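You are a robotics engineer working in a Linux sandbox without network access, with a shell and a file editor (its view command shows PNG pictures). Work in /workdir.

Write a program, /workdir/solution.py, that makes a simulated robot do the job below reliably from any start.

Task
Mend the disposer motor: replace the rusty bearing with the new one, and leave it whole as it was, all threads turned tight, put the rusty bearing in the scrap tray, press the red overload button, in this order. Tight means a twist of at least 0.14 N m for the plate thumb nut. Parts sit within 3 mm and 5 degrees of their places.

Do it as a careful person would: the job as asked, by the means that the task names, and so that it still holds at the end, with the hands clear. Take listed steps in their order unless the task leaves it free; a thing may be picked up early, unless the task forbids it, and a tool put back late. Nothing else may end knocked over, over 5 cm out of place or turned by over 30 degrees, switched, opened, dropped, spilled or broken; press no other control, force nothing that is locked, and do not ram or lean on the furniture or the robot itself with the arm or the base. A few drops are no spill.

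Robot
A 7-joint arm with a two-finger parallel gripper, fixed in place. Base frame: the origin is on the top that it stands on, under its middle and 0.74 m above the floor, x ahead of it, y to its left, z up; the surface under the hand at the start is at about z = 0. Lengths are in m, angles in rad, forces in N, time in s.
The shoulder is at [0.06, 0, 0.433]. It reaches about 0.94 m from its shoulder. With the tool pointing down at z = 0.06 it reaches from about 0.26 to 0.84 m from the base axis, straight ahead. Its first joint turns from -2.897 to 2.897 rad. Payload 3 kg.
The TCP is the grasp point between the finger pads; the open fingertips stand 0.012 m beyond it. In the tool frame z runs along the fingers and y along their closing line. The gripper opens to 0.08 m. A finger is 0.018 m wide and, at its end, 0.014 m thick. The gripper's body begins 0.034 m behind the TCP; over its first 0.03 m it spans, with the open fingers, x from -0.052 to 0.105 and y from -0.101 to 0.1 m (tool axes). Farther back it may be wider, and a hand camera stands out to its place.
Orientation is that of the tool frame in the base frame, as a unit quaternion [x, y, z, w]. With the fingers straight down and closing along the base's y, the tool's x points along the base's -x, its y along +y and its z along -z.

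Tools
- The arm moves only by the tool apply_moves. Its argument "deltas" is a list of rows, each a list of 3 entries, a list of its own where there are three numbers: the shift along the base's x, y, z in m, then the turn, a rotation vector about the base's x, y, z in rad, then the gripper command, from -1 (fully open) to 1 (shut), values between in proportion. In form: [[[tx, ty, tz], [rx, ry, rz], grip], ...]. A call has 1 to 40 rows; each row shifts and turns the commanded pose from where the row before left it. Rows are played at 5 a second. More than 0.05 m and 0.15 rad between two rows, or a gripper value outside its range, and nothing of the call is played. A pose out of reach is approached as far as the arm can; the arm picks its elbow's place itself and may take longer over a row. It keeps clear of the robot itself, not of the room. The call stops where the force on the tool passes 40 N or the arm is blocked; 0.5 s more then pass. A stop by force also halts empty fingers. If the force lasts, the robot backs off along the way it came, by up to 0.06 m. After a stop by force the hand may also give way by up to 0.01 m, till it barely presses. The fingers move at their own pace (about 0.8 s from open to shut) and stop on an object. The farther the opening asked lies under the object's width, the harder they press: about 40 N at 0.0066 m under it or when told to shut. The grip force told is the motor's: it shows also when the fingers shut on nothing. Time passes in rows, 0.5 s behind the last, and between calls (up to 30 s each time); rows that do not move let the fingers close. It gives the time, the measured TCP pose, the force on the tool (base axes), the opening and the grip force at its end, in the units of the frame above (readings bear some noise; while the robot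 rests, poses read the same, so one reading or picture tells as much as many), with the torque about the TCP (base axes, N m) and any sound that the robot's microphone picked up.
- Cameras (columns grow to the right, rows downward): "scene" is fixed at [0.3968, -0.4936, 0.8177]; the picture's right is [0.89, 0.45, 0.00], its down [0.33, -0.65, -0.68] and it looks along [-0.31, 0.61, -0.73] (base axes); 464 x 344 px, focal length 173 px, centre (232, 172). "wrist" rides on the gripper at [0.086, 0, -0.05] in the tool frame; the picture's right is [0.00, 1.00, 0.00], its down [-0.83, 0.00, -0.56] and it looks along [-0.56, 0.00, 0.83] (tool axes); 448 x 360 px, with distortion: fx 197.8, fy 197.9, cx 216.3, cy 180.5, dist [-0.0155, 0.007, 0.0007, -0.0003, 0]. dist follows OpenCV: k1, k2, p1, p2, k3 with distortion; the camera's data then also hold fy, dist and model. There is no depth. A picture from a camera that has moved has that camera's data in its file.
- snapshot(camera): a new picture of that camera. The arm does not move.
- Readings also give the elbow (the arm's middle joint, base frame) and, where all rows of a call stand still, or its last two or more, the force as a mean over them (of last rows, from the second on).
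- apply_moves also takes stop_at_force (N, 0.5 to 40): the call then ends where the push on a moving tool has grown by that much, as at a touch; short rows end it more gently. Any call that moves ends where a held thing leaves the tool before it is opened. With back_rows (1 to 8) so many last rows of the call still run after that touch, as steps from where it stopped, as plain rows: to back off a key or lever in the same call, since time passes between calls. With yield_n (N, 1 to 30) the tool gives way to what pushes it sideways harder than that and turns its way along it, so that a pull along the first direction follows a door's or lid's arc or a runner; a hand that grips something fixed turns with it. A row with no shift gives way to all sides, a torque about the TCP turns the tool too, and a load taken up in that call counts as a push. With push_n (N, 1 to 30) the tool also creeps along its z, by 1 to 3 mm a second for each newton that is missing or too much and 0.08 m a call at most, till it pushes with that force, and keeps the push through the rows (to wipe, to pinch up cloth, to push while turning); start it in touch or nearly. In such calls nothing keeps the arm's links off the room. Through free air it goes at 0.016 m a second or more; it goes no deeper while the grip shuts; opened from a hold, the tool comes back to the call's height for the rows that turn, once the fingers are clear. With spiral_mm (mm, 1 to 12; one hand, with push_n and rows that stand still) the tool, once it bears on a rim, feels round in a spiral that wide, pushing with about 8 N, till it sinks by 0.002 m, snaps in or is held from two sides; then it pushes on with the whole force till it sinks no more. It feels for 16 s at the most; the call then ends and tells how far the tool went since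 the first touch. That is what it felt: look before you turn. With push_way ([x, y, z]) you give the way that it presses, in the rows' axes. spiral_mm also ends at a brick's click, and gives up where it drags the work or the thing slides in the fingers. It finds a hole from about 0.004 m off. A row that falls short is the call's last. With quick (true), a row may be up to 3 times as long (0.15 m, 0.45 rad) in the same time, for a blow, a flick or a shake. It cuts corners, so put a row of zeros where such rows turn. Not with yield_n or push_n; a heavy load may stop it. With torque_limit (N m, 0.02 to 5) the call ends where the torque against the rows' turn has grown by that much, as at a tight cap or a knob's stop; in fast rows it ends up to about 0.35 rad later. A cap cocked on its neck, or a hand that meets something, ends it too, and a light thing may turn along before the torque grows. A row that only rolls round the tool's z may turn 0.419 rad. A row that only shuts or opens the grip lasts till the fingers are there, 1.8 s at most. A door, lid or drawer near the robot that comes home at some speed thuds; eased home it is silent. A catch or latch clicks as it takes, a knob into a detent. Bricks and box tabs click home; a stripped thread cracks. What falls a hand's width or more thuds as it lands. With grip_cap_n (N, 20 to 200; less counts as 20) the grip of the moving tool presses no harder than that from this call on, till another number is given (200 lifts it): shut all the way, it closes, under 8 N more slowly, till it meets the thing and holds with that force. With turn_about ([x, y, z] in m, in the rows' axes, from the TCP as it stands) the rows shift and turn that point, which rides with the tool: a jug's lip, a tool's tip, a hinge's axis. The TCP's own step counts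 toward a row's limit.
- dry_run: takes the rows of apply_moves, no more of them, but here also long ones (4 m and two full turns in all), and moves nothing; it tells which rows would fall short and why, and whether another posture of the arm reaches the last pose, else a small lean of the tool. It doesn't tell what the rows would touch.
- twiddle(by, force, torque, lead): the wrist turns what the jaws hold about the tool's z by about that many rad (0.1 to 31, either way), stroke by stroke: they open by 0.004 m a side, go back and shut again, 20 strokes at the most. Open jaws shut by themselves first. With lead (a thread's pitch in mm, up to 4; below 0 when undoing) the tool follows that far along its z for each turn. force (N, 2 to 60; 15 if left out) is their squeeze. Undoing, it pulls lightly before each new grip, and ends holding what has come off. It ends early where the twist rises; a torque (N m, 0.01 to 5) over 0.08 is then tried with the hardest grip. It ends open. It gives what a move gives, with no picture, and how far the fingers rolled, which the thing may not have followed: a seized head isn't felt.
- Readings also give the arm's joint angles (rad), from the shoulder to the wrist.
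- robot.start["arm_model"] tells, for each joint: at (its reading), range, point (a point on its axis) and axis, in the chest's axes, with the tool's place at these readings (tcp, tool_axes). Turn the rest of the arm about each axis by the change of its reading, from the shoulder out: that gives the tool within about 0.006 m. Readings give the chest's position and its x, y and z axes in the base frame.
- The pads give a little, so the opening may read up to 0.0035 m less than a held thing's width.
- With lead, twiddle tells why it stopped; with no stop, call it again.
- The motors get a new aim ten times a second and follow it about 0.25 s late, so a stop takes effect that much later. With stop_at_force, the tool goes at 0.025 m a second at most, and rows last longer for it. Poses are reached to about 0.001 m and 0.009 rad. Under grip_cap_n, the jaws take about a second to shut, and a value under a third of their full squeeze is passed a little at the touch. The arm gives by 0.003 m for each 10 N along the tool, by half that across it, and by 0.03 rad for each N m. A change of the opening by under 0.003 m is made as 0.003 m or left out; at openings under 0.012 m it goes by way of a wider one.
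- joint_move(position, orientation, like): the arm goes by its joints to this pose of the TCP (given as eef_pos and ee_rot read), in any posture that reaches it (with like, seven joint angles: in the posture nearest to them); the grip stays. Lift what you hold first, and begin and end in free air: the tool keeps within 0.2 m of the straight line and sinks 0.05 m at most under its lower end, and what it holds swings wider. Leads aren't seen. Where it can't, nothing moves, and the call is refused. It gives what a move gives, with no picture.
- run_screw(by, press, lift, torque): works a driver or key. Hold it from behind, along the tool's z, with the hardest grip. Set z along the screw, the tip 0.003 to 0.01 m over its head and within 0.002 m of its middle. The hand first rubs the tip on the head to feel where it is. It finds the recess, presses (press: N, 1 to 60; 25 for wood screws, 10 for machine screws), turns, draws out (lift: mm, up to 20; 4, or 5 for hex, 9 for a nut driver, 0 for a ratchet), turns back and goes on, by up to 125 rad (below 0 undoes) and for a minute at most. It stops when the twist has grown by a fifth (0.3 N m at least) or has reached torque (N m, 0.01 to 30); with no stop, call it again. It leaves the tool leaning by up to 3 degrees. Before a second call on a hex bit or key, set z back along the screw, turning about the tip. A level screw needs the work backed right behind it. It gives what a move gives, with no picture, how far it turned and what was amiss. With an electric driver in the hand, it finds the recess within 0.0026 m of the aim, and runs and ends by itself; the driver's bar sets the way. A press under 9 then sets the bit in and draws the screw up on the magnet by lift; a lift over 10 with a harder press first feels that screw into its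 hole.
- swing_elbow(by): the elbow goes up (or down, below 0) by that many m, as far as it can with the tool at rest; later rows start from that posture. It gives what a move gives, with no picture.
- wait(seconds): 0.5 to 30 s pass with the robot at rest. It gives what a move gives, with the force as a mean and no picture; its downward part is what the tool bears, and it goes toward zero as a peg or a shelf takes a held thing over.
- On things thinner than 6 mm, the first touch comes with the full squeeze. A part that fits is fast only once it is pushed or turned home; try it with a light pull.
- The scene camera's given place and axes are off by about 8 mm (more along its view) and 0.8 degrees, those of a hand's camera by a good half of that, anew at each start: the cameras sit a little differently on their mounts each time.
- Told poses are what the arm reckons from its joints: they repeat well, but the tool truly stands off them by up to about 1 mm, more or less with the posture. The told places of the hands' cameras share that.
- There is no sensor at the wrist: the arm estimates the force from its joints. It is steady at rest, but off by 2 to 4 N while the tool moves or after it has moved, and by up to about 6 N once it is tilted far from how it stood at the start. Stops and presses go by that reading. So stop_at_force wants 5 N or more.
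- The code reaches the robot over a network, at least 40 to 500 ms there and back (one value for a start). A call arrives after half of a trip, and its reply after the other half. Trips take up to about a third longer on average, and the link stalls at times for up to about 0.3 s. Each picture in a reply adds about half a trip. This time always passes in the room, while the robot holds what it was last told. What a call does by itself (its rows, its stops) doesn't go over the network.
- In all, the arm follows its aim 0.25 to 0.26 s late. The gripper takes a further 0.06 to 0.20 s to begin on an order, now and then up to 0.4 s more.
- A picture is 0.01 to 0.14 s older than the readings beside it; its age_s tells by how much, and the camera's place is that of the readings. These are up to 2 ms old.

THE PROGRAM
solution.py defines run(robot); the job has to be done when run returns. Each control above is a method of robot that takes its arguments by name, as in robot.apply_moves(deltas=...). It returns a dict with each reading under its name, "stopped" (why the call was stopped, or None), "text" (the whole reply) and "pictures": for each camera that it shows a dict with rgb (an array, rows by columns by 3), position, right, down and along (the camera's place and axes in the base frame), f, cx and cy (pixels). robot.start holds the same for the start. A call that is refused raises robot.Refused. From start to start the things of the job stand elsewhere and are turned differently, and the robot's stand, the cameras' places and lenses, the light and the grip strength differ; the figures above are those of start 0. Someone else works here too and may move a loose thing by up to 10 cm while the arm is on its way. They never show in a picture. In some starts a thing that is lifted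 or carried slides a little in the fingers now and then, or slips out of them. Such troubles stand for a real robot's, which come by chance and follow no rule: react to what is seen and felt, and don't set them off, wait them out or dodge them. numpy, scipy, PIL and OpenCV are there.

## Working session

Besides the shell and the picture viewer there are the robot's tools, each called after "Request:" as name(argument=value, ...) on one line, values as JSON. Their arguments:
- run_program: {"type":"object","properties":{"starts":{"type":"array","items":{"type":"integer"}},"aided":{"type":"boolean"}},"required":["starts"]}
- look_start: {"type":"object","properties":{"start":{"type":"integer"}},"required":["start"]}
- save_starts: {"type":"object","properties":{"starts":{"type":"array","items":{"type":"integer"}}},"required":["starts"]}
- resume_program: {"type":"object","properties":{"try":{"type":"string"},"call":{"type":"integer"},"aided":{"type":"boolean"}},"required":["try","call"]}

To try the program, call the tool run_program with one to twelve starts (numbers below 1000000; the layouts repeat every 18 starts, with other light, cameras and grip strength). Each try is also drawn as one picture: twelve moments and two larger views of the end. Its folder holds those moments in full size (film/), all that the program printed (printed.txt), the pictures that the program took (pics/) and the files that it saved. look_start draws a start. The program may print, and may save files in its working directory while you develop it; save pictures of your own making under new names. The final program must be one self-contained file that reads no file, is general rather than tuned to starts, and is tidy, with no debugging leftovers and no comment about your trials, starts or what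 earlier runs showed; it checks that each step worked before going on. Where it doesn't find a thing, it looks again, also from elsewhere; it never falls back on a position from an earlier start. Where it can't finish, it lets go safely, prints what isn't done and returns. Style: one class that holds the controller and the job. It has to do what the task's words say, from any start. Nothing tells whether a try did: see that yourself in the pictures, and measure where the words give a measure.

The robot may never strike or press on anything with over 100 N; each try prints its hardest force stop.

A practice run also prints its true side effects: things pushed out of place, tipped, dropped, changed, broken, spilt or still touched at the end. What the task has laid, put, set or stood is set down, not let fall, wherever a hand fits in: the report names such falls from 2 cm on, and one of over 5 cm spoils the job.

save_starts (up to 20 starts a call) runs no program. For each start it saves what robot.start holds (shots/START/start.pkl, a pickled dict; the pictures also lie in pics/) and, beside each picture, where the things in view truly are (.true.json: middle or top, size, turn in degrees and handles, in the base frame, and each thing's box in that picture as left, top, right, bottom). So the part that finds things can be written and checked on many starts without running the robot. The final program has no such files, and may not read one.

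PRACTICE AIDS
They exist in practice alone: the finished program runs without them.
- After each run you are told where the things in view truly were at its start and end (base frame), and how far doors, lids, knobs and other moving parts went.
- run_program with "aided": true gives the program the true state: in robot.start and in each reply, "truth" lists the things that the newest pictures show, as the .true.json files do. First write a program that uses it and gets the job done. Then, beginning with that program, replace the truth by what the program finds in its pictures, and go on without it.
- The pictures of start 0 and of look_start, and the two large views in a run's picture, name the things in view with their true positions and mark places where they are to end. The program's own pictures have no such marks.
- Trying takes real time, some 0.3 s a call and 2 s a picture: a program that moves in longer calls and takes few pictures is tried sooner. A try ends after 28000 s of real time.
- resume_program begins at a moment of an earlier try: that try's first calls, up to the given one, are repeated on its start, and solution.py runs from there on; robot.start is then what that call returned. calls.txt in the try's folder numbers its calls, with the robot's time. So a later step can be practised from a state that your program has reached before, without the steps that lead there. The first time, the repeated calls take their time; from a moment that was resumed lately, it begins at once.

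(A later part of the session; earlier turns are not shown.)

```bash
cd /workdir; ls runs | tail -8; grep -v " snap " runs/053_start114/log.txt | cut -c1-300 | head -60; echo ----; grep -v " snap " runs/053_start1158/log.txt | cut -c1-300 | head -60
```

```text
052_start2000
052_start2005
052_start2009
052_start2018
053_start1030
053_start114
053_start1158
053_start2009
start [-0.1495  0.3823  0.52  ] [0.794, -0.822, 0.951, 2.201, 0.641, 1.513, 1.513] [-0.1495  0.3823  0.52    0.      0.    ] True
> survey
 sightings view-1 ()
 sightings view-1 ()
 #1 apply t=6 n=32  p=[-0.2632 0.3574 0.3794] f=[0.0,0.1,0.1] tz=0.05 gap=0.08 j=[0.8,-0.8,1.3,2.3,0.9,1.2,-0.6] the wrist leant on something, up to 46 N stopped in row 21: the arm was blocked; the commanded pose is now the measured one
 #2 joint t=6 n=0 {'position': [-0.3751793905809565,0.3613833009873412,0.5145260661099846],'orientation': [-0.9408774917498106,0.3309555630574814,0.027157303661287786,0.0669361013037019],'like': [0.796,-0.716,1.344,1.89625,0.645,1.3345,-0.471]} p=[-0.2654 0.3569 0.3790] f=[0.0,0.3,-0.3] tz=0.03 gap=
 #3 joint t=8 n=0 {'position': [-0.43381789025549927,0.34223378850265673,0.6800595097313255],'orientation': [-0.93726559846662,0.2960312375908145,0.08960386297833525,0.1608410769698434],'like': [0.796,-0.594,1.344,1.4975,0.43,1.423,-0.314]} p=[-0.2665 0.3554 0.3787] f=[0.0,0.5,-0.5] tz=0.01 gap=0.08
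 #4 joint t=9 n=0 {'position': [-0.425742049541613,0.3055029469084969,0.8587243830671822],'orientation': [-0.8955249386299482,0.30764808187442555,0.18604269882644614,0.2622515132924622],'like': [0.796,-0.472,1.344,1.09875,0.21499999999999997,1.5115,-0.15700000000000003]} p=[-0.2681 0.3530 0.3782] f=
 #5 joint t=10 n=0 {'position': [-0.34481922536571225,0.2547508540094366,1.0248291592344194],'orientation': [-0.8076973792748875,0.36303142818742445,0.30986869648086285,0.34614233575500186],'like': [0.796,-0.35,1.344,0.7,0.0,1.6,0.0]} p=[-0.2693 0.3511 0.3782] f=[0.1,-0.3,0.5] tz=0.04 gap=0.08 j=[0.
 #6 joint t=11 n=0 {'position': [-0.25367099949229804,0.4316003699469293,0.6337644486765456],'orientation': [-0.8800095619537007,0.4504035675423315,0.10738899478677205,0.10577051107885796],'like': [0.7917500000000001,-0.7024999999999999,1.02,1.8789999999999998,0.63,1.36225,-0.45299999999999996]} p=[
 REFUSED joint_move it found no way there; nothing moved {'position': [-0.11, 0.44, 0.88], 'orientation': [-0.77, 0.55, 0.2, 0.25], 'like': [0.79, -0.58, 0.68, 1.49, 0.42, 1.44, -0.3]}
 REFUSED joint_move it found no way there; nothing moved {'position': [0.08, 0.35, 1.05], 'orientation': [-0.58, 0.67, 0.24, 0.4], 'like': [0.8, -0.47, 0.34, 1.09, 0.21, 1.52, -0.15]}
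 REFUSED joint_move it found no way there; nothing moved {'position': [0.23, 0.18, 1.15], 'orientation': [-0.32, 0.76, 0.22, 0.52], 'like': [0.8, -0.35, 0.0, 0.7, 0.0, 1.6, 0.0]}
 REFUSED joint_move it found no way there; nothing moved {'position': [-0.13, 0.42, 0.46], 'orientation': [-0.83, 0.56, 0.03, 0.03], 'like': [0.79, -0.7, 1.02, 2.31, 0.63, 1.23, -0.45]}
 REFUSED joint_move it found no way there; nothing moved {'position': [0.05, 0.44, 0.5], 'orientation': [-0.7, 0.71, 0.05, 0.04], 'like': [0.79, -0.58, 0.68, 2.36, 0.42, 1.17, -0.3]}
 REFUSED joint_move it found no way there; nothing moved {'position': [0.22, 0.4, 0.48], 'orientation': [-0.55, 0.83, 0.04, 0.03], 'like': [0.8, -0.47, 0.34, 2.4, 0.21, 1.11, -0.15]}
 REFUSED joint_move it found no way there; nothing moved {'position': [0.36, 0.31, 0.43], 'orientation': [-0.39, 0.92, -0.0, -0.0], 'like': [0.8, -0.35, 0.0, 2.45, 0.0, 1.05, 0.0]}
 REFUSED joint_move it found no way there; nothing moved {'position': [-0.27, 0.35, 0.4], 'orientation': [-0.92, 0.4, 0.0, 0.0], 'like': [2.32, 0.1, 0.0, 2.3, 0.0, 0.8, 0.0]}
 #7 joint t=13 n=0 {'position': [-0.28307084500141255,0.3405325456229641,0.4670600734156241],'orientation': [-0.9185042687849492,0.39023548989022566,0.0637429518915157,-0.0017339948434958344],'like': [1.16994050037911,-0.5892499999999999,1.02075,2.27675,0.627,1.1637499999999998,-0.4515]} p=[-0.2685 
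 REFUSED joint_move it found no way there; nothing moved {'position': [-0.28, 0.35, 0.47], 'orientation': [-0.91, 0.4, 0.09, -0.03], 'like': [1.55, -0.36, 0.68, 2.28, 0.42, 1.04, -0.3]}
 REFUSED joint_move it found no way there; nothing moved {'position': [-0.29, 0.37, 0.41], 'orientation': [-0.91, 0.4, 0.05, -0.04], 'like': [1.94, -0.13, 0.34, 2.29, 0.21, 0.92, -0.15]}
 REFUSED joint_move it found no way there; nothing moved {'position': [-0.27, 0.35, 0.4], 'orientation': [-0.92, 0.4, 0.0, 0.0], 'like': [2.32, 0.1, 0.0, 2.3, 0.0, 0.8, 0.0]}
 #8 apply t=14 n=12  p=[-0.2682 0.3432 0.3789] f=[0.5,0.2,-0.4] tz=0.20 gap=0.08 j=[0.7,-1.0,1.3,2.3,1.0,1.5,-0.7] the wrist leant on something, up to 27 N hardest press of base, trunk or arm so far: 58 N stopped in row 1: the arm was blocked; the commanded pose is now the measured one
 sightings view9 ()
 #10 apply t=17 n=17  p=[-0.0600 0.3537 0.3753] f=[0.0,0.8,1.6] tz=0.07 gap=0.08 j=[0.4,-1.4,1.2,2.4,1.0,1.8,-0.8] out of reach, approached as far as the arm can: row 6 (row 6: the arm would meet the robot's body; short by 0.019 m and 0.052 rad) the wrist leant on something, up to 5 N hardest press 
 sightings view11 ((0.7392,[0.1764 0.4615 0.0063 -0.2310 0.0000 0.0000]))
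 #12 apply t=20 n=19  p=[-0.2844 0.3332 0.3789] f=[-0.3,0.6,-0.2] tz=-0.03 gap=0.08 j=[0.7,-1.4,1.3,2.2,1.3,1.7,-0.8] the wrist leant on something, up to 33 N hardest press of base, trunk or arm so far: 58 N stopped in row 11: the arm was blocked; the commanded pose is now the measured one
 #13 joint t=22 n=0 {'position': [-0.3752865015490682,0.3246304035610041,0.4804071823429845],'orientation': [-0.9404227008742426,0.33199401644315096,-0.04889951367629827,0.054717038375274765],'like': [0.675,-1.16225,1.253,1.8625,0.9382499999999999,1.6975,-0.636]} p=[-0.2870 0.3326 0.3786] f=[-0.4,0.
 #14 joint t=22 n=0 {'position': [-0.42438971651695845,0.32111274360674524,0.6405187844036488],'orientation': [-0.9343055280111353,0.31568604230975544,-0.005758630544223391,0.16547610459789058],'like': [0.675,-0.8915,1.253,1.475,0.6255,1.665,-0.424]} p=[-0.2879 0.3316 0.3785] f=[-0.1,0.7,-0.2] tz=0.
 #15 joint t=24 n=0 {'position': [-0.39965973840717384,0.32058198571594554,0.8406646588494875],'orientation': [-0.8825401391133486,0.3528170582554615,0.11696670422029776,0.2880309295224995],'like': [0.675,-0.6207499999999999,1.253,1.0875,0.31275,1.6325,-0.21199999999999997]} p=[-0.2892 0.3307 0.3782
 #16 joint t=24 n=0 {'position': [-0.2729493851786746,0.3172601907607368,1.0392428755882863],'orientation': [-0.7586428492379321,0.44432452153493074,0.2851626952315696,0.3817315602765566],'like': [0.675,-0.35,1.253,0.7,0.0,1.6,0.0]} p=[-0.2898 0.3301 0.3778] f=[-0.9,1.1,0.3] tz=-0.01 gap=0.08 j=[0.7
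 #17 joint t=25 n=0 {'position': [-0.32412661126865083,0.3343828468923865,0.630691771775749],'orientation': [-0.9127580676308493,0.384077562491771,0.06630018222389665,0.12231689091149936],'like': [0.7040000000000001,-1.15175,0.9450000000000001,1.8452499999999998,0.9277500000000001,1.7087500000000002
 REFUSED joint_move it found no way there; nothing moved {'position': [-0.21, 0.32, 0.89], 'orientation': [-0.81, 0.48, 0.17, 0.28], 'like': [0.74, -0.88, 0.63, 1.46, 0.62, 1.67, -0.42]}
 #18 joint t=27 n=0 {'position': [0.014404586700661082,0.27541053582038116,1.0675183390483567],'orientation': [-0.6077920746962834,0.6367656923854379,0.23487557471727594,0.4122519997992864],'like': [0.768,-0.6172500000000001,0.31499999999999995,1.08175,0.30925,1.63625,-0.20775]} p=[-0.2882 0.3292 0.
 REFUSED joint_move it found no way there; nothing moved {'position': [0.23, 0.18, 1.15], 'orientation': [-0.32, 0.76, 0.22, 0.52], 'like': [0.8, -0.35, 0.0, 0.7, 0.0, 1.6, 0.0]}
 #19 joint t=28 n=0 {'position': [-0.16743315265982894,0.3710111612232763,0.5203489551153508],'orientation': [-0.837145098550199,0.5417283046213971,0.05958861352430635,0.0465588346466636],'like': [0.7040000000000001,-1.14275,0.9465,2.28125,0.9165,1.57275,-0.61425]} p=[-0.2843 0.3280 0.3784] f=[-0.1,
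 REFUSED joint_move it found no way there; nothing moved {'position': [0.02, 0.39, 0.57], 'orientation': [-0.7, 0.7, 0.1, 0.06], 'like': [0.74, -0.88, 0.63, 2.34, 0.61, 1.4, -0.41]}
 REFUSED joint_move it found no way there; nothing moved {'position': [0.21, 0.38, 0.53], 'orientation': [-0.54, 0.83, 0.08, 0.03], 'like': [0.77, -0.61, 0.32, 2.39, 0.31, 1.22, -0.2]}
 REFUSED joint_move it found no way there; nothing moved {'position': [0.36, 0.31, 0.43], 'orientation': [-0.39, 0.92, -0.0, -0.0], 'like': [0.8, -0.35, 0.0, 2.45, 0.0, 1.05, 0.0]}
 REFUSED joint_move it found no way there; nothing moved {'position': [-0.28, 0.33, 0.4], 'orientation': [-0.93, 0.37, 0.0, 0.0], 'like': [2.38, 0.1, 0.0, 2.3, 0.0, 0.8, 0.0]}
 REFUSED joint_move it found no way there; nothing moved {'position': [-0.3, 0.27, 0.53], 'orientation': [-0.93, 0.36, 0.09, 0.02], 'like': [1.1, -1.03, 0.94, 2.25, 0.91, 1.51, -0.61]}
 REFUSED joint_move it found no way there; nothing moved {'position': [-0.27, 0.3, 0.57], 'orientation': [-0.91, 0.38, 0.14, -0.02], 'like': [1.53, -0.65, 0.63, 2.26, 0.6, 1.27, -0.41]}
 REFUSED joint_move it found no way there; nothing moved {'position': [-0.28, 0.35, 0.47], 'orientation': [-0.91, 0.4, 0.09, -0.05], 'like': [1.95, -0.28, 0.31, 2.28, 0.3, 1.04, -0.2]}
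 REFUSED joint_move it found no way there; nothing moved {'position': [-0.28, 0.33, 0.4], 'orientation': [-0.93, 0.37, 0.0, 0.0], 'like': [2.38, 0.1, 0.0, 2.3, 0.0, 0.8, 0.0]}
 #20 apply t=31 n=14  p=[-0.0360 0.4025 0.3748] f=[0.7,1.1,1.7] tz=0.06 gap=0.08 j=[0.1,-1.4,1.3,2.2,1.0,1.9,-0.9] out of reach, approached as far as the arm can: row 8 (row 8: the arm would meet the robot's body; short by 0.037 m and 0.087 rad) hardest press of base, trunk or arm so far: 58 N
 sightings view21 ((0.7561,[0.1762 0.4622 0.0058 -0.2365 0.0000 0.0000]))
 #22 apply t=33 n=9  p=[0.0065 0.4360 0.3735] f=[0.6,0.7,1.9] tz=0.06 gap=0.08 j=[-0.1,-1.4,1.3,2.1,1.0,2.0,-0.9] out of reach, approached as far as the arm can: row 2 (row 2: the arm would meet the robot's body; short by 0.025 m and 0.035 rad) hardest press of base, trunk or arm so far: 58 N
 #24 apply t=34 n=6  p=[0.0477 0.3893 0.3729] f=[0.3,0.7,1.7] tz=-0.06 gap=0.08 j=[-0.1,-1.5,1.2,2.2,1.0,2.1,-1.0] out of reach, approached as far as the arm can: row 2 (row 2: the arm would meet the robot's body; short by 0.014 m and 0.035 rad) hardest press of base, trunk or arm so far: 58 N
 > calibrate
  #26 apply t=35 n=14  p=[0.0478 0.3890 0.3727] f=[0.6,0.7,1.4] tz=-0.01 gap=0.08 j=[-0.1,-1.5,1.2,2.2,1.0,2.1,-1.0] out of reach, approached as far as the arm can: row 1 (row 1: the arm would meet the robot's body; short by 0.012 m and 0.122 rad) hardest press of base, trunk or arm so far: 58 N
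  !! calibrate RuntimeError('the arm was stopped on its way: out of reach')
 !! survey RuntimeError('the arm was stopped on its way: out of reach')
> survey
 sightings view-1 ()
 sightings view-1 ()
 #27 apply t=37 n=21  p=[0.0479 0.3895 0.3718] f=[1.0,0.8,1.5] tz=0.00 gap=0.08 j=[-0.1,-1.5,1.2,2.2,1.0,2.1,-1.0] out of reach, approached as far as the arm can: row 1 (row 1: the arm would meet the robot's body; short by 0.023 m and 0.122 rad) hardest press of base, trunk or arm so far: 58 N
 REFUSED joint_move it found no way there; nothing moved {'position': [-0.0, 0.47, 0.47], 'orientation': [-0.72, 0.66, -0.21, -0.05], 'like': [-0.13, -1.22, 1.25, 1.84, 0.72, 1.94, -0.72]}
 REFUSED joint_move it found no way there; nothing moved {'position': [-0.03, 0.53, 0.63], 'orientation': [-0.73, 0.65, -0.18, 0.12], 'like': [-0.13, -0.93, 1.25, 1.46, 0.48, 1.83, -0.48]}
 REFUSED joint_move it found no way there; nothing moved {'position': [-0.02, 0.54, 0.83], 'orientation': [-0.67, 0.67, -0.06, 0.3], 'like': [-0.13, -0.64, 1.25, 1.08, 0.24, 1.71, -0.24]}
 REFUSED joint_move it found no way there; nothing moved {'position': [0.06, 0.46, 1.04], 'orientation': [-0.52, 0.71, 0.11, 0.46], 'like': [-0.13, -0.35, 1.25, 0.7, 0.0, 1.6, 0.0]}
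----
start [-0.1404  0.3857  0.5199] [0.791, -0.81, 0.942, 2.206, 0.628, 1.504, 1.501] [-1.40400000e-01  3.85700000e-01  5.19900000e-01  2.00000133e-03
  2.00000000e-06] True
> survey
 sightings view-1 ()
 sightings view-1 ()
 #1 apply t=6 n=32  p=[-0.2607 0.3580 0.3789] f=[2.0,-0.1,0.7] tz=0.03 gap=0.0801 j=[0.8,-0.8,1.3,2.3,0.9,1.3,-0.6] the wrist leant on something, up to 15 N stopped in row 21: the force on the tool passed its limit at 40 N (the readings are from after the stop); the commanded pose is now the measure
 #2 joint t=7 n=0 {'position': [-0.372863319305794,0.3625495570916057,0.5133997649173382],'orientation': [-0.9400683795854684,0.33414257843070194,0.025527309057871934,0.06299631318972265],'like': [0.789,-0.7175,1.344,1.89625,0.65025,1.3427499999999999,-0.47250000000000003]} p=[-0.2614 0.3569 0.3788]
 #3 joint t=8 n=0 {'position': [-0.4314806749143241,0.3444847111798327,0.6789537645998411],'orientation': [-0.936845425437188,0.29914476754768154,0.08748583897340174,0.15867981870854903],'like': [0.789,-0.595,1.344,1.4975,0.4335,1.4285,-0.315]} p=[-0.2631 0.3555 0.3786] f=[1.4,0.7,0.1] tz=0.14 gap=0
 #4 joint t=9 n=0 {'position': [-0.4237105047346026,0.30839236982522583,0.857981389741215],'orientation': [-0.8949910187025256,0.31069805343888196,0.18412801426769648,0.2618294681523455],'like': [0.789,-0.4725,1.344,1.09875,0.21675,1.51425,-0.15749999999999997]} p=[-0.2642 0.3549 0.3784] f=[2.1,0.8,
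 #5 joint t=11 n=0 {'position': [-0.34307910391690805,0.2576097142292865,1.0247509074364642],'orientation': [-0.8064175489277186,0.3659166530391781,0.30858379002084935,0.347234480353528],'like': [0.789,-0.35,1.344,0.7,0.0,1.6,0.0]} p=[-0.2647 0.3522 0.3784] f=[2.7,0.1,-0.5] tz=-0.06 gap=0.0801 j=[0.
 #6 joint t=12 n=0 {'position': [-0.2503383341885252,0.4322214916804857,0.6337264575027328],'orientation': [-0.8789068426024428,0.45200033812284524,0.11053999661690887,0.10487785996754627],'like': [0.7917500000000001,-0.70775,1.01175,1.8872499999999999,0.63975,1.36075,-0.4605]} p=[-0.2648 0.3516 0.3
 REFUSED joint_move it found no way there; nothing moved {'position': [-0.11, 0.44, 0.88], 'orientation': [-0.77, 0.55, 0.2, 0.25], 'like': [0.79, -0.59, 0.67, 1.49, 0.43, 1.44, -0.31]}
 REFUSED joint_move it found no way there; nothing moved {'position': [0.08, 0.35, 1.05], 'orientation': [-0.58, 0.67, 0.24, 0.4], 'like': [0.8, -0.47, 0.34, 1.1, 0.21, 1.52, -0.15]}
 REFUSED joint_move it found no way there; nothing moved {'position': [0.23, 0.18, 1.15], 'orientation': [-0.32, 0.76, 0.22, 0.52], 'like': [0.8, -0.35, 0.0, 0.7, 0.0, 1.6, 0.0]}
 REFUSED joint_move it found no way there; nothing moved {'position': [-0.12, 0.42, 0.46], 'orientation': [-0.82, 0.56, 0.03, 0.02], 'like': [0.79, -0.71, 1.01, 2.32, 0.64, 1.23, -0.46]}
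 REFUSED joint_move it found no way there; nothing moved {'position': [0.05, 0.44, 0.5], 'orientation': [-0.7, 0.71, 0.05, 0.04], 'like': [0.79, -0.59, 0.68, 2.36, 0.42, 1.17, -0.31]}
 REFUSED joint_move it found no way there; nothing moved {'position': [0.22, 0.4, 0.48], 'orientation': [-0.55, 0.83, 0.04, 0.02], 'like': [0.8, -0.47, 0.34, 2.41, 0.21, 1.11, -0.15]}
 REFUSED joint_move it found no way there; nothing moved {'position': [0.36, 0.31, 0.43], 'orientation': [-0.39, 0.92, -0.0, -0.0], 'like': [0.8, -0.35, 0.0, 2.45, 0.0, 1.05, 0.0]}
 REFUSED joint_move it found no way there; nothing moved {'position': [-0.26, 0.35, 0.4], 'orientation': [-0.92, 0.4, 0.0, 0.0], 'like': [2.32, 0.1, 0.0, 2.3, 0.0, 0.8, 0.0]}
 #7 joint t=16 n=0 {'position': [-0.27949777733879283,0.34148628172460943,0.4663675369761384],'orientation': [-0.9170256971494195,0.3933022055841807,0.06601777199933553,-0.0043473705252282295],'like': [1.1693984196116645,-0.593,1.01325,2.28425,0.636,1.1645,-0.45825]} p=[-0.2639 0.3476 0.3785] f=[2.3
 REFUSED joint_move it found no way there; nothing moved {'position': [-0.28, 0.36, 0.47], 'orientation': [-0.91, 0.4, 0.09, -0.03], 'like': [1.55, -0.36, 0.68, 2.29, 0.42, 1.04, -0.31]}
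 REFUSED joint_move it found no way there; nothing moved {'position': [-0.28, 0.37, 0.41], 'orientation': [-0.91, 0.41, 0.05, -0.04], 'like': [1.93, -0.13, 0.34, 2.29, 0.21, 0.92, -0.15]}
 REFUSED joint_move it found no way there; nothing moved {'position': [-0.26, 0.35, 0.4], 'orientation': [-0.92, 0.4, 0.0, 0.0], 'like': [2.32, 0.1, 0.0, 2.3, 0.0, 0.8, 0.0]}
 #8 apply t=19 n=12  p=[-0.2618 0.3475 0.3786] f=[1.0,-0.2,0.7] tz=-0.09 gap=0.0801 j=[0.7,-1.3,1.3,2.2,1.1,1.6,-0.8] the wrist leant on something, up to 21 N stopped in row 2: the arm was blocked; the commanded pose is now the measured one
 sightings view9 ()
 #10 apply t=22 n=16  p=[-0.0728 0.3551 0.3760] f=[-0.5,-0.7,-0.7] tz=-0.02 gap=0.0801 j=[0.4,-1.3,1.2,2.4,1.0,1.7,-0.8] out of reach, approached as far as the arm can: row 5 (row 5: the arm would meet the robot's body; short by 0.01 m and 0.017 rad)
 sightings view11 ((0.7722,[0.1771 0.4707 -0.0083 -0.2377 0.0000 0.0000]))
 #12 apply t=26 n=19  p=[-0.2858 0.3332 0.3789] f=[0.8,-1.2,-1.3] tz=0.04 gap=0.0801 j=[0.7,-1.3,1.3,2.3,1.2,1.6,-0.8] the wrist leant on something, up to 14 N stopped in row 10: the force on the tool passed its limit at 40 N (the readings are from after the stop); the commanded pose is now the meas
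 #13 joint t=27 n=0 {'position': [-0.3847273533954263,0.32210731828128986,0.48524246635069834],'orientation': [-0.9455623324786755,0.3182266156502673,-0.03397264379634344,0.059072463659058744],'like': [0.721,-1.0715000000000001,1.285,1.86775,0.8835,1.6135000000000002,-0.6075]} p=[-0.2867 0.3330 0.37
 #14 joint t=28 n=0 {'position': [-0.43785410782335554,0.3127332598851358,0.6453071955936415],'orientation': [-0.9410113027094061,0.2953534654910116,0.014830790356925562,0.1644509235394714],'like': [0.721,-0.831,1.285,1.4785,0.589,1.609,-0.405]} p=[-0.2872 0.3323 0.3789] f=[1.3,-0.8,-1.6] tz=-0.01 g
 #15 joint t=29 n=0 {'position': [-0.4175147437838945,0.30499187105155046,0.8409686172549847],'orientation': [-0.8923161083108462,0.3276752128080219,0.13392693585533,0.2801151434903266],'like': [0.721,-0.5905,1.285,1.08925,0.2945,1.6045,-0.2025]} p=[-0.2887 0.3310 0.3785] f=[1.3,-0.7,-1.3] tz=0.04 g
 #16 joint t=30 n=0 {'position': [-0.3005870131895405,0.2959939285992985,1.034141477017116],'orientation': [-0.7775780145781519,0.41506717730880377,0.29485264319448323,0.36898995699995457],'like': [0.721,-0.35,1.285,0.7,0.0,1.6,0.0]} p=[-0.2909 0.3283 0.3785] f=[0.6,-1.7,-1.3] tz=-0.04 gap=0.0801 j=
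 #17 joint t=32 n=0 {'position': [-0.3170544693699234,0.34871529899204473,0.6347567077526185],'orientation': [-0.9089822818951026,0.3904818982247776,0.08344469486736475,0.1196331110438879],'like': [0.743,-1.0625,0.966,1.8595,0.87975,1.6225,-0.59175]} p=[-0.2902 0.3267 0.3784] f=[0.7,-1.2,0.0] tz=0.0
 REFUSED joint_move it found no way there; nothing moved {'position': [-0.19, 0.35, 0.89], 'orientation': [-0.81, 0.49, 0.18, 0.27], 'like': [0.76, -0.82, 0.64, 1.47, 0.59, 1.62, -0.39]}
 REFUSED joint_move it found no way there; nothing moved {'position': [0.03, 0.29, 1.07], 'orientation': [-0.61, 0.64, 0.24, 0.41], 'like': [0.78, -0.59, 0.32, 1.09, 0.29, 1.61, -0.2]}
 REFUSED joint_move it found no way there; nothing moved {'position': [0.23, 0.18, 1.15], 'orientation': [-0.32, 0.76, 0.22, 0.52], 'like': [0.8, -0.35, 0.0, 0.7, 0.0, 1.6, 0.0]}
 #18 joint t=34 n=0 {'position': [-0.16384829565861217,0.37914817977797893,0.5093122355780579],'orientation': [-0.8374973649208082,0.5415904121446402,0.057857192034774046,0.043937848758816254],'like': [0.7444999999999999,-1.0565,0.9675,2.297,0.8714999999999999,1.4865,-0.5865]} p=[-0.2871 0.3247 0.37
 REFUSED joint_move it found no way there; nothing moved {'position': [0.02, 0.4, 0.56], 'orientation': [-0.71, 0.7, 0.09, 0.05], 'like': [0.76, -0.82, 0.64, 2.35, 0.58, 1.34, -0.39]}
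 REFUSED joint_move it found no way there; nothing moved {'position': [0.21, 0.38, 0.52], 'orientation': [-0.55, 0.83, 0.07, 0.03], 'like': [0.78, -0.59, 0.32, 2.4, 0.29, 1.2, -0.2]}
 REFUSED joint_move it found no way there; nothing moved {'position': [0.36, 0.31, 0.43], 'orientation': [-0.39, 0.92, -0.0, -0.0], 'like': [0.8, -0.35, 0.0, 2.45, 0.0, 1.05, 0.0]}
 REFUSED joint_move it found no way there; nothing moved {'position': [-0.29, 0.32, 0.4], 'orientation': [-0.93, 0.37, 0.0, 0.0], 'like': [2.39, 0.1, 0.0, 2.3, 0.0, 0.8, 0.0]}
 REFUSED joint_move it found no way there; nothing moved {'position': [-0.3, 0.28, 0.52], 'orientation': [-0.93, 0.36, 0.09, 0.01], 'like': [1.14, -0.94, 0.96, 2.26, 0.86, 1.43, -0.58]}
 REFUSED joint_move it found no way there; nothing moved {'position': [-0.28, 0.3, 0.55], 'orientation': [-0.92, 0.37, 0.13, -0.03], 'like': [1.56, -0.6, 0.64, 2.27, 0.57, 1.22, -0.39]}
 REFUSED joint_move it found no way there; nothing moved {'position': [-0.29, 0.35, 0.46], 'orientation': [-0.92, 0.39, 0.08, -0.05], 'like': [1.97, -0.25, 0.32, 2.29, 0.29, 1.01, -0.19]}
 REFUSED joint_move it found no way there; nothing moved {'position': [-0.29, 0.32, 0.4], 'orientation': [-0.93, 0.37, 0.0, 0.0], 'like': [2.39, 0.1, 0.0, 2.3, 0.0, 0.8, 0.0]}
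 #19 apply t=40 n=14  p=[0.0204 0.4251 0.3735] f=[1.3,-0.8,-1.3] tz=-0.14 gap=0.0801 j=[-0.1,-1.4,1.3,2.1,1.0,2.0,-0.9] out of reach, approached as far as the arm can: row 9 (row 9: the arm would meet the robot's body; short by 0.016 m and 0.035 rad) the wrist leant on something, up to 19 N hardest 
 sightings view20 ((0.8218,[0.1777 0.4690 -0.0093 -0.2360 0.0000 0.0000]))
 #21 apply t=42 n=8  p=[0.0199 0.4252 0.3734] f=[1.0,-0.8,-1.3] tz=-0.13 gap=0.0801 j=[-0.1,-1.4,1.3,2.1,1.0,2.0,-0.9] out of reach, approached as far as the arm can: row 1 (row 1: the arm would meet the robot's body; short by 0.037 m and 0.052 rad) hardest press of base, trunk or arm so far: 35 N
 #23 apply t=44 n=6  p=[0.0436 0.3975 0.3722] f=[1.9,-0.1,-0.2] tz=-0.15 gap=0.0801 j=[-0.1,-1.5,1.3,2.2,1.0,2.0,-0.9] out of reach, approached as far as the arm can: row 2 (row 2: the arm would meet the robot's body; short by 0.034 m and 0.07 rad) hardest press of base, trunk or arm so far: 35 N
 > calibrate
  #25 apply t=45 n=14  p=[0.0435 0.3975 0.3721] f=[1.9,-0.1,-0.1] tz=-0.15 gap=0.0801 j=[-0.1,-1.5,1.3,2.2,1.0,2.0,-0.9] out of reach, approached as far as the arm can: row 1 (row 1: the arm would meet the robot's body; short by 0.013 m and 0.14 rad) hardest press of base, trunk or arm so far: 35 N
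  !! calibrate RuntimeError('the arm was stopped on its way: out of reach')
 !! survey RuntimeError('the arm was stopped on its way: out of reach')
> survey
 sightings view-1 ()
 sightings view-1 ()
 #26 apply t=47 n=21  p=[0.0435 0.3974 0.3721] f=[1.9,-0.1,-0.1] tz=-0.15 gap=0.0801 j=[-0.1,-1.5,1.3,2.2,1.0,2.0,-0.9] out of reach, approached as far as the arm can: row 1 (row 1: the arm would meet the robot's body; short by 0.024 m and 0.122 rad) hardest press of base, trunk or arm so far: 35 N
 REFUSED joint_move it found no way there; nothing moved {'position': [-0.01, 0.48, 0.48], 'orientation': [-0.73, 0.65, -0.21, -0.05], 'like': [-0.12, -1.2, 1.26, 1.83, 0.72, 1.93, -0.71]}
 REFUSED joint_move it found no way there; nothing moved {'position': [-0.04, 0.53, 0.63], 'orientation': [-0.73, 0.65, -0.17, 0.12], 'like': [-0.12, -0.92, 1.26, 1.45, 0.48, 1.82, -0.47]}
 REFUSED joint_move it found no way there; nothing moved {'position': [-0.03, 0.54, 0.83], 'orientation': [-0.67, 0.67, -0.06, 0.31], 'like': [-0.12, -0.63, 1.26, 1.08, 0.24, 1.71, -0.24]}
```

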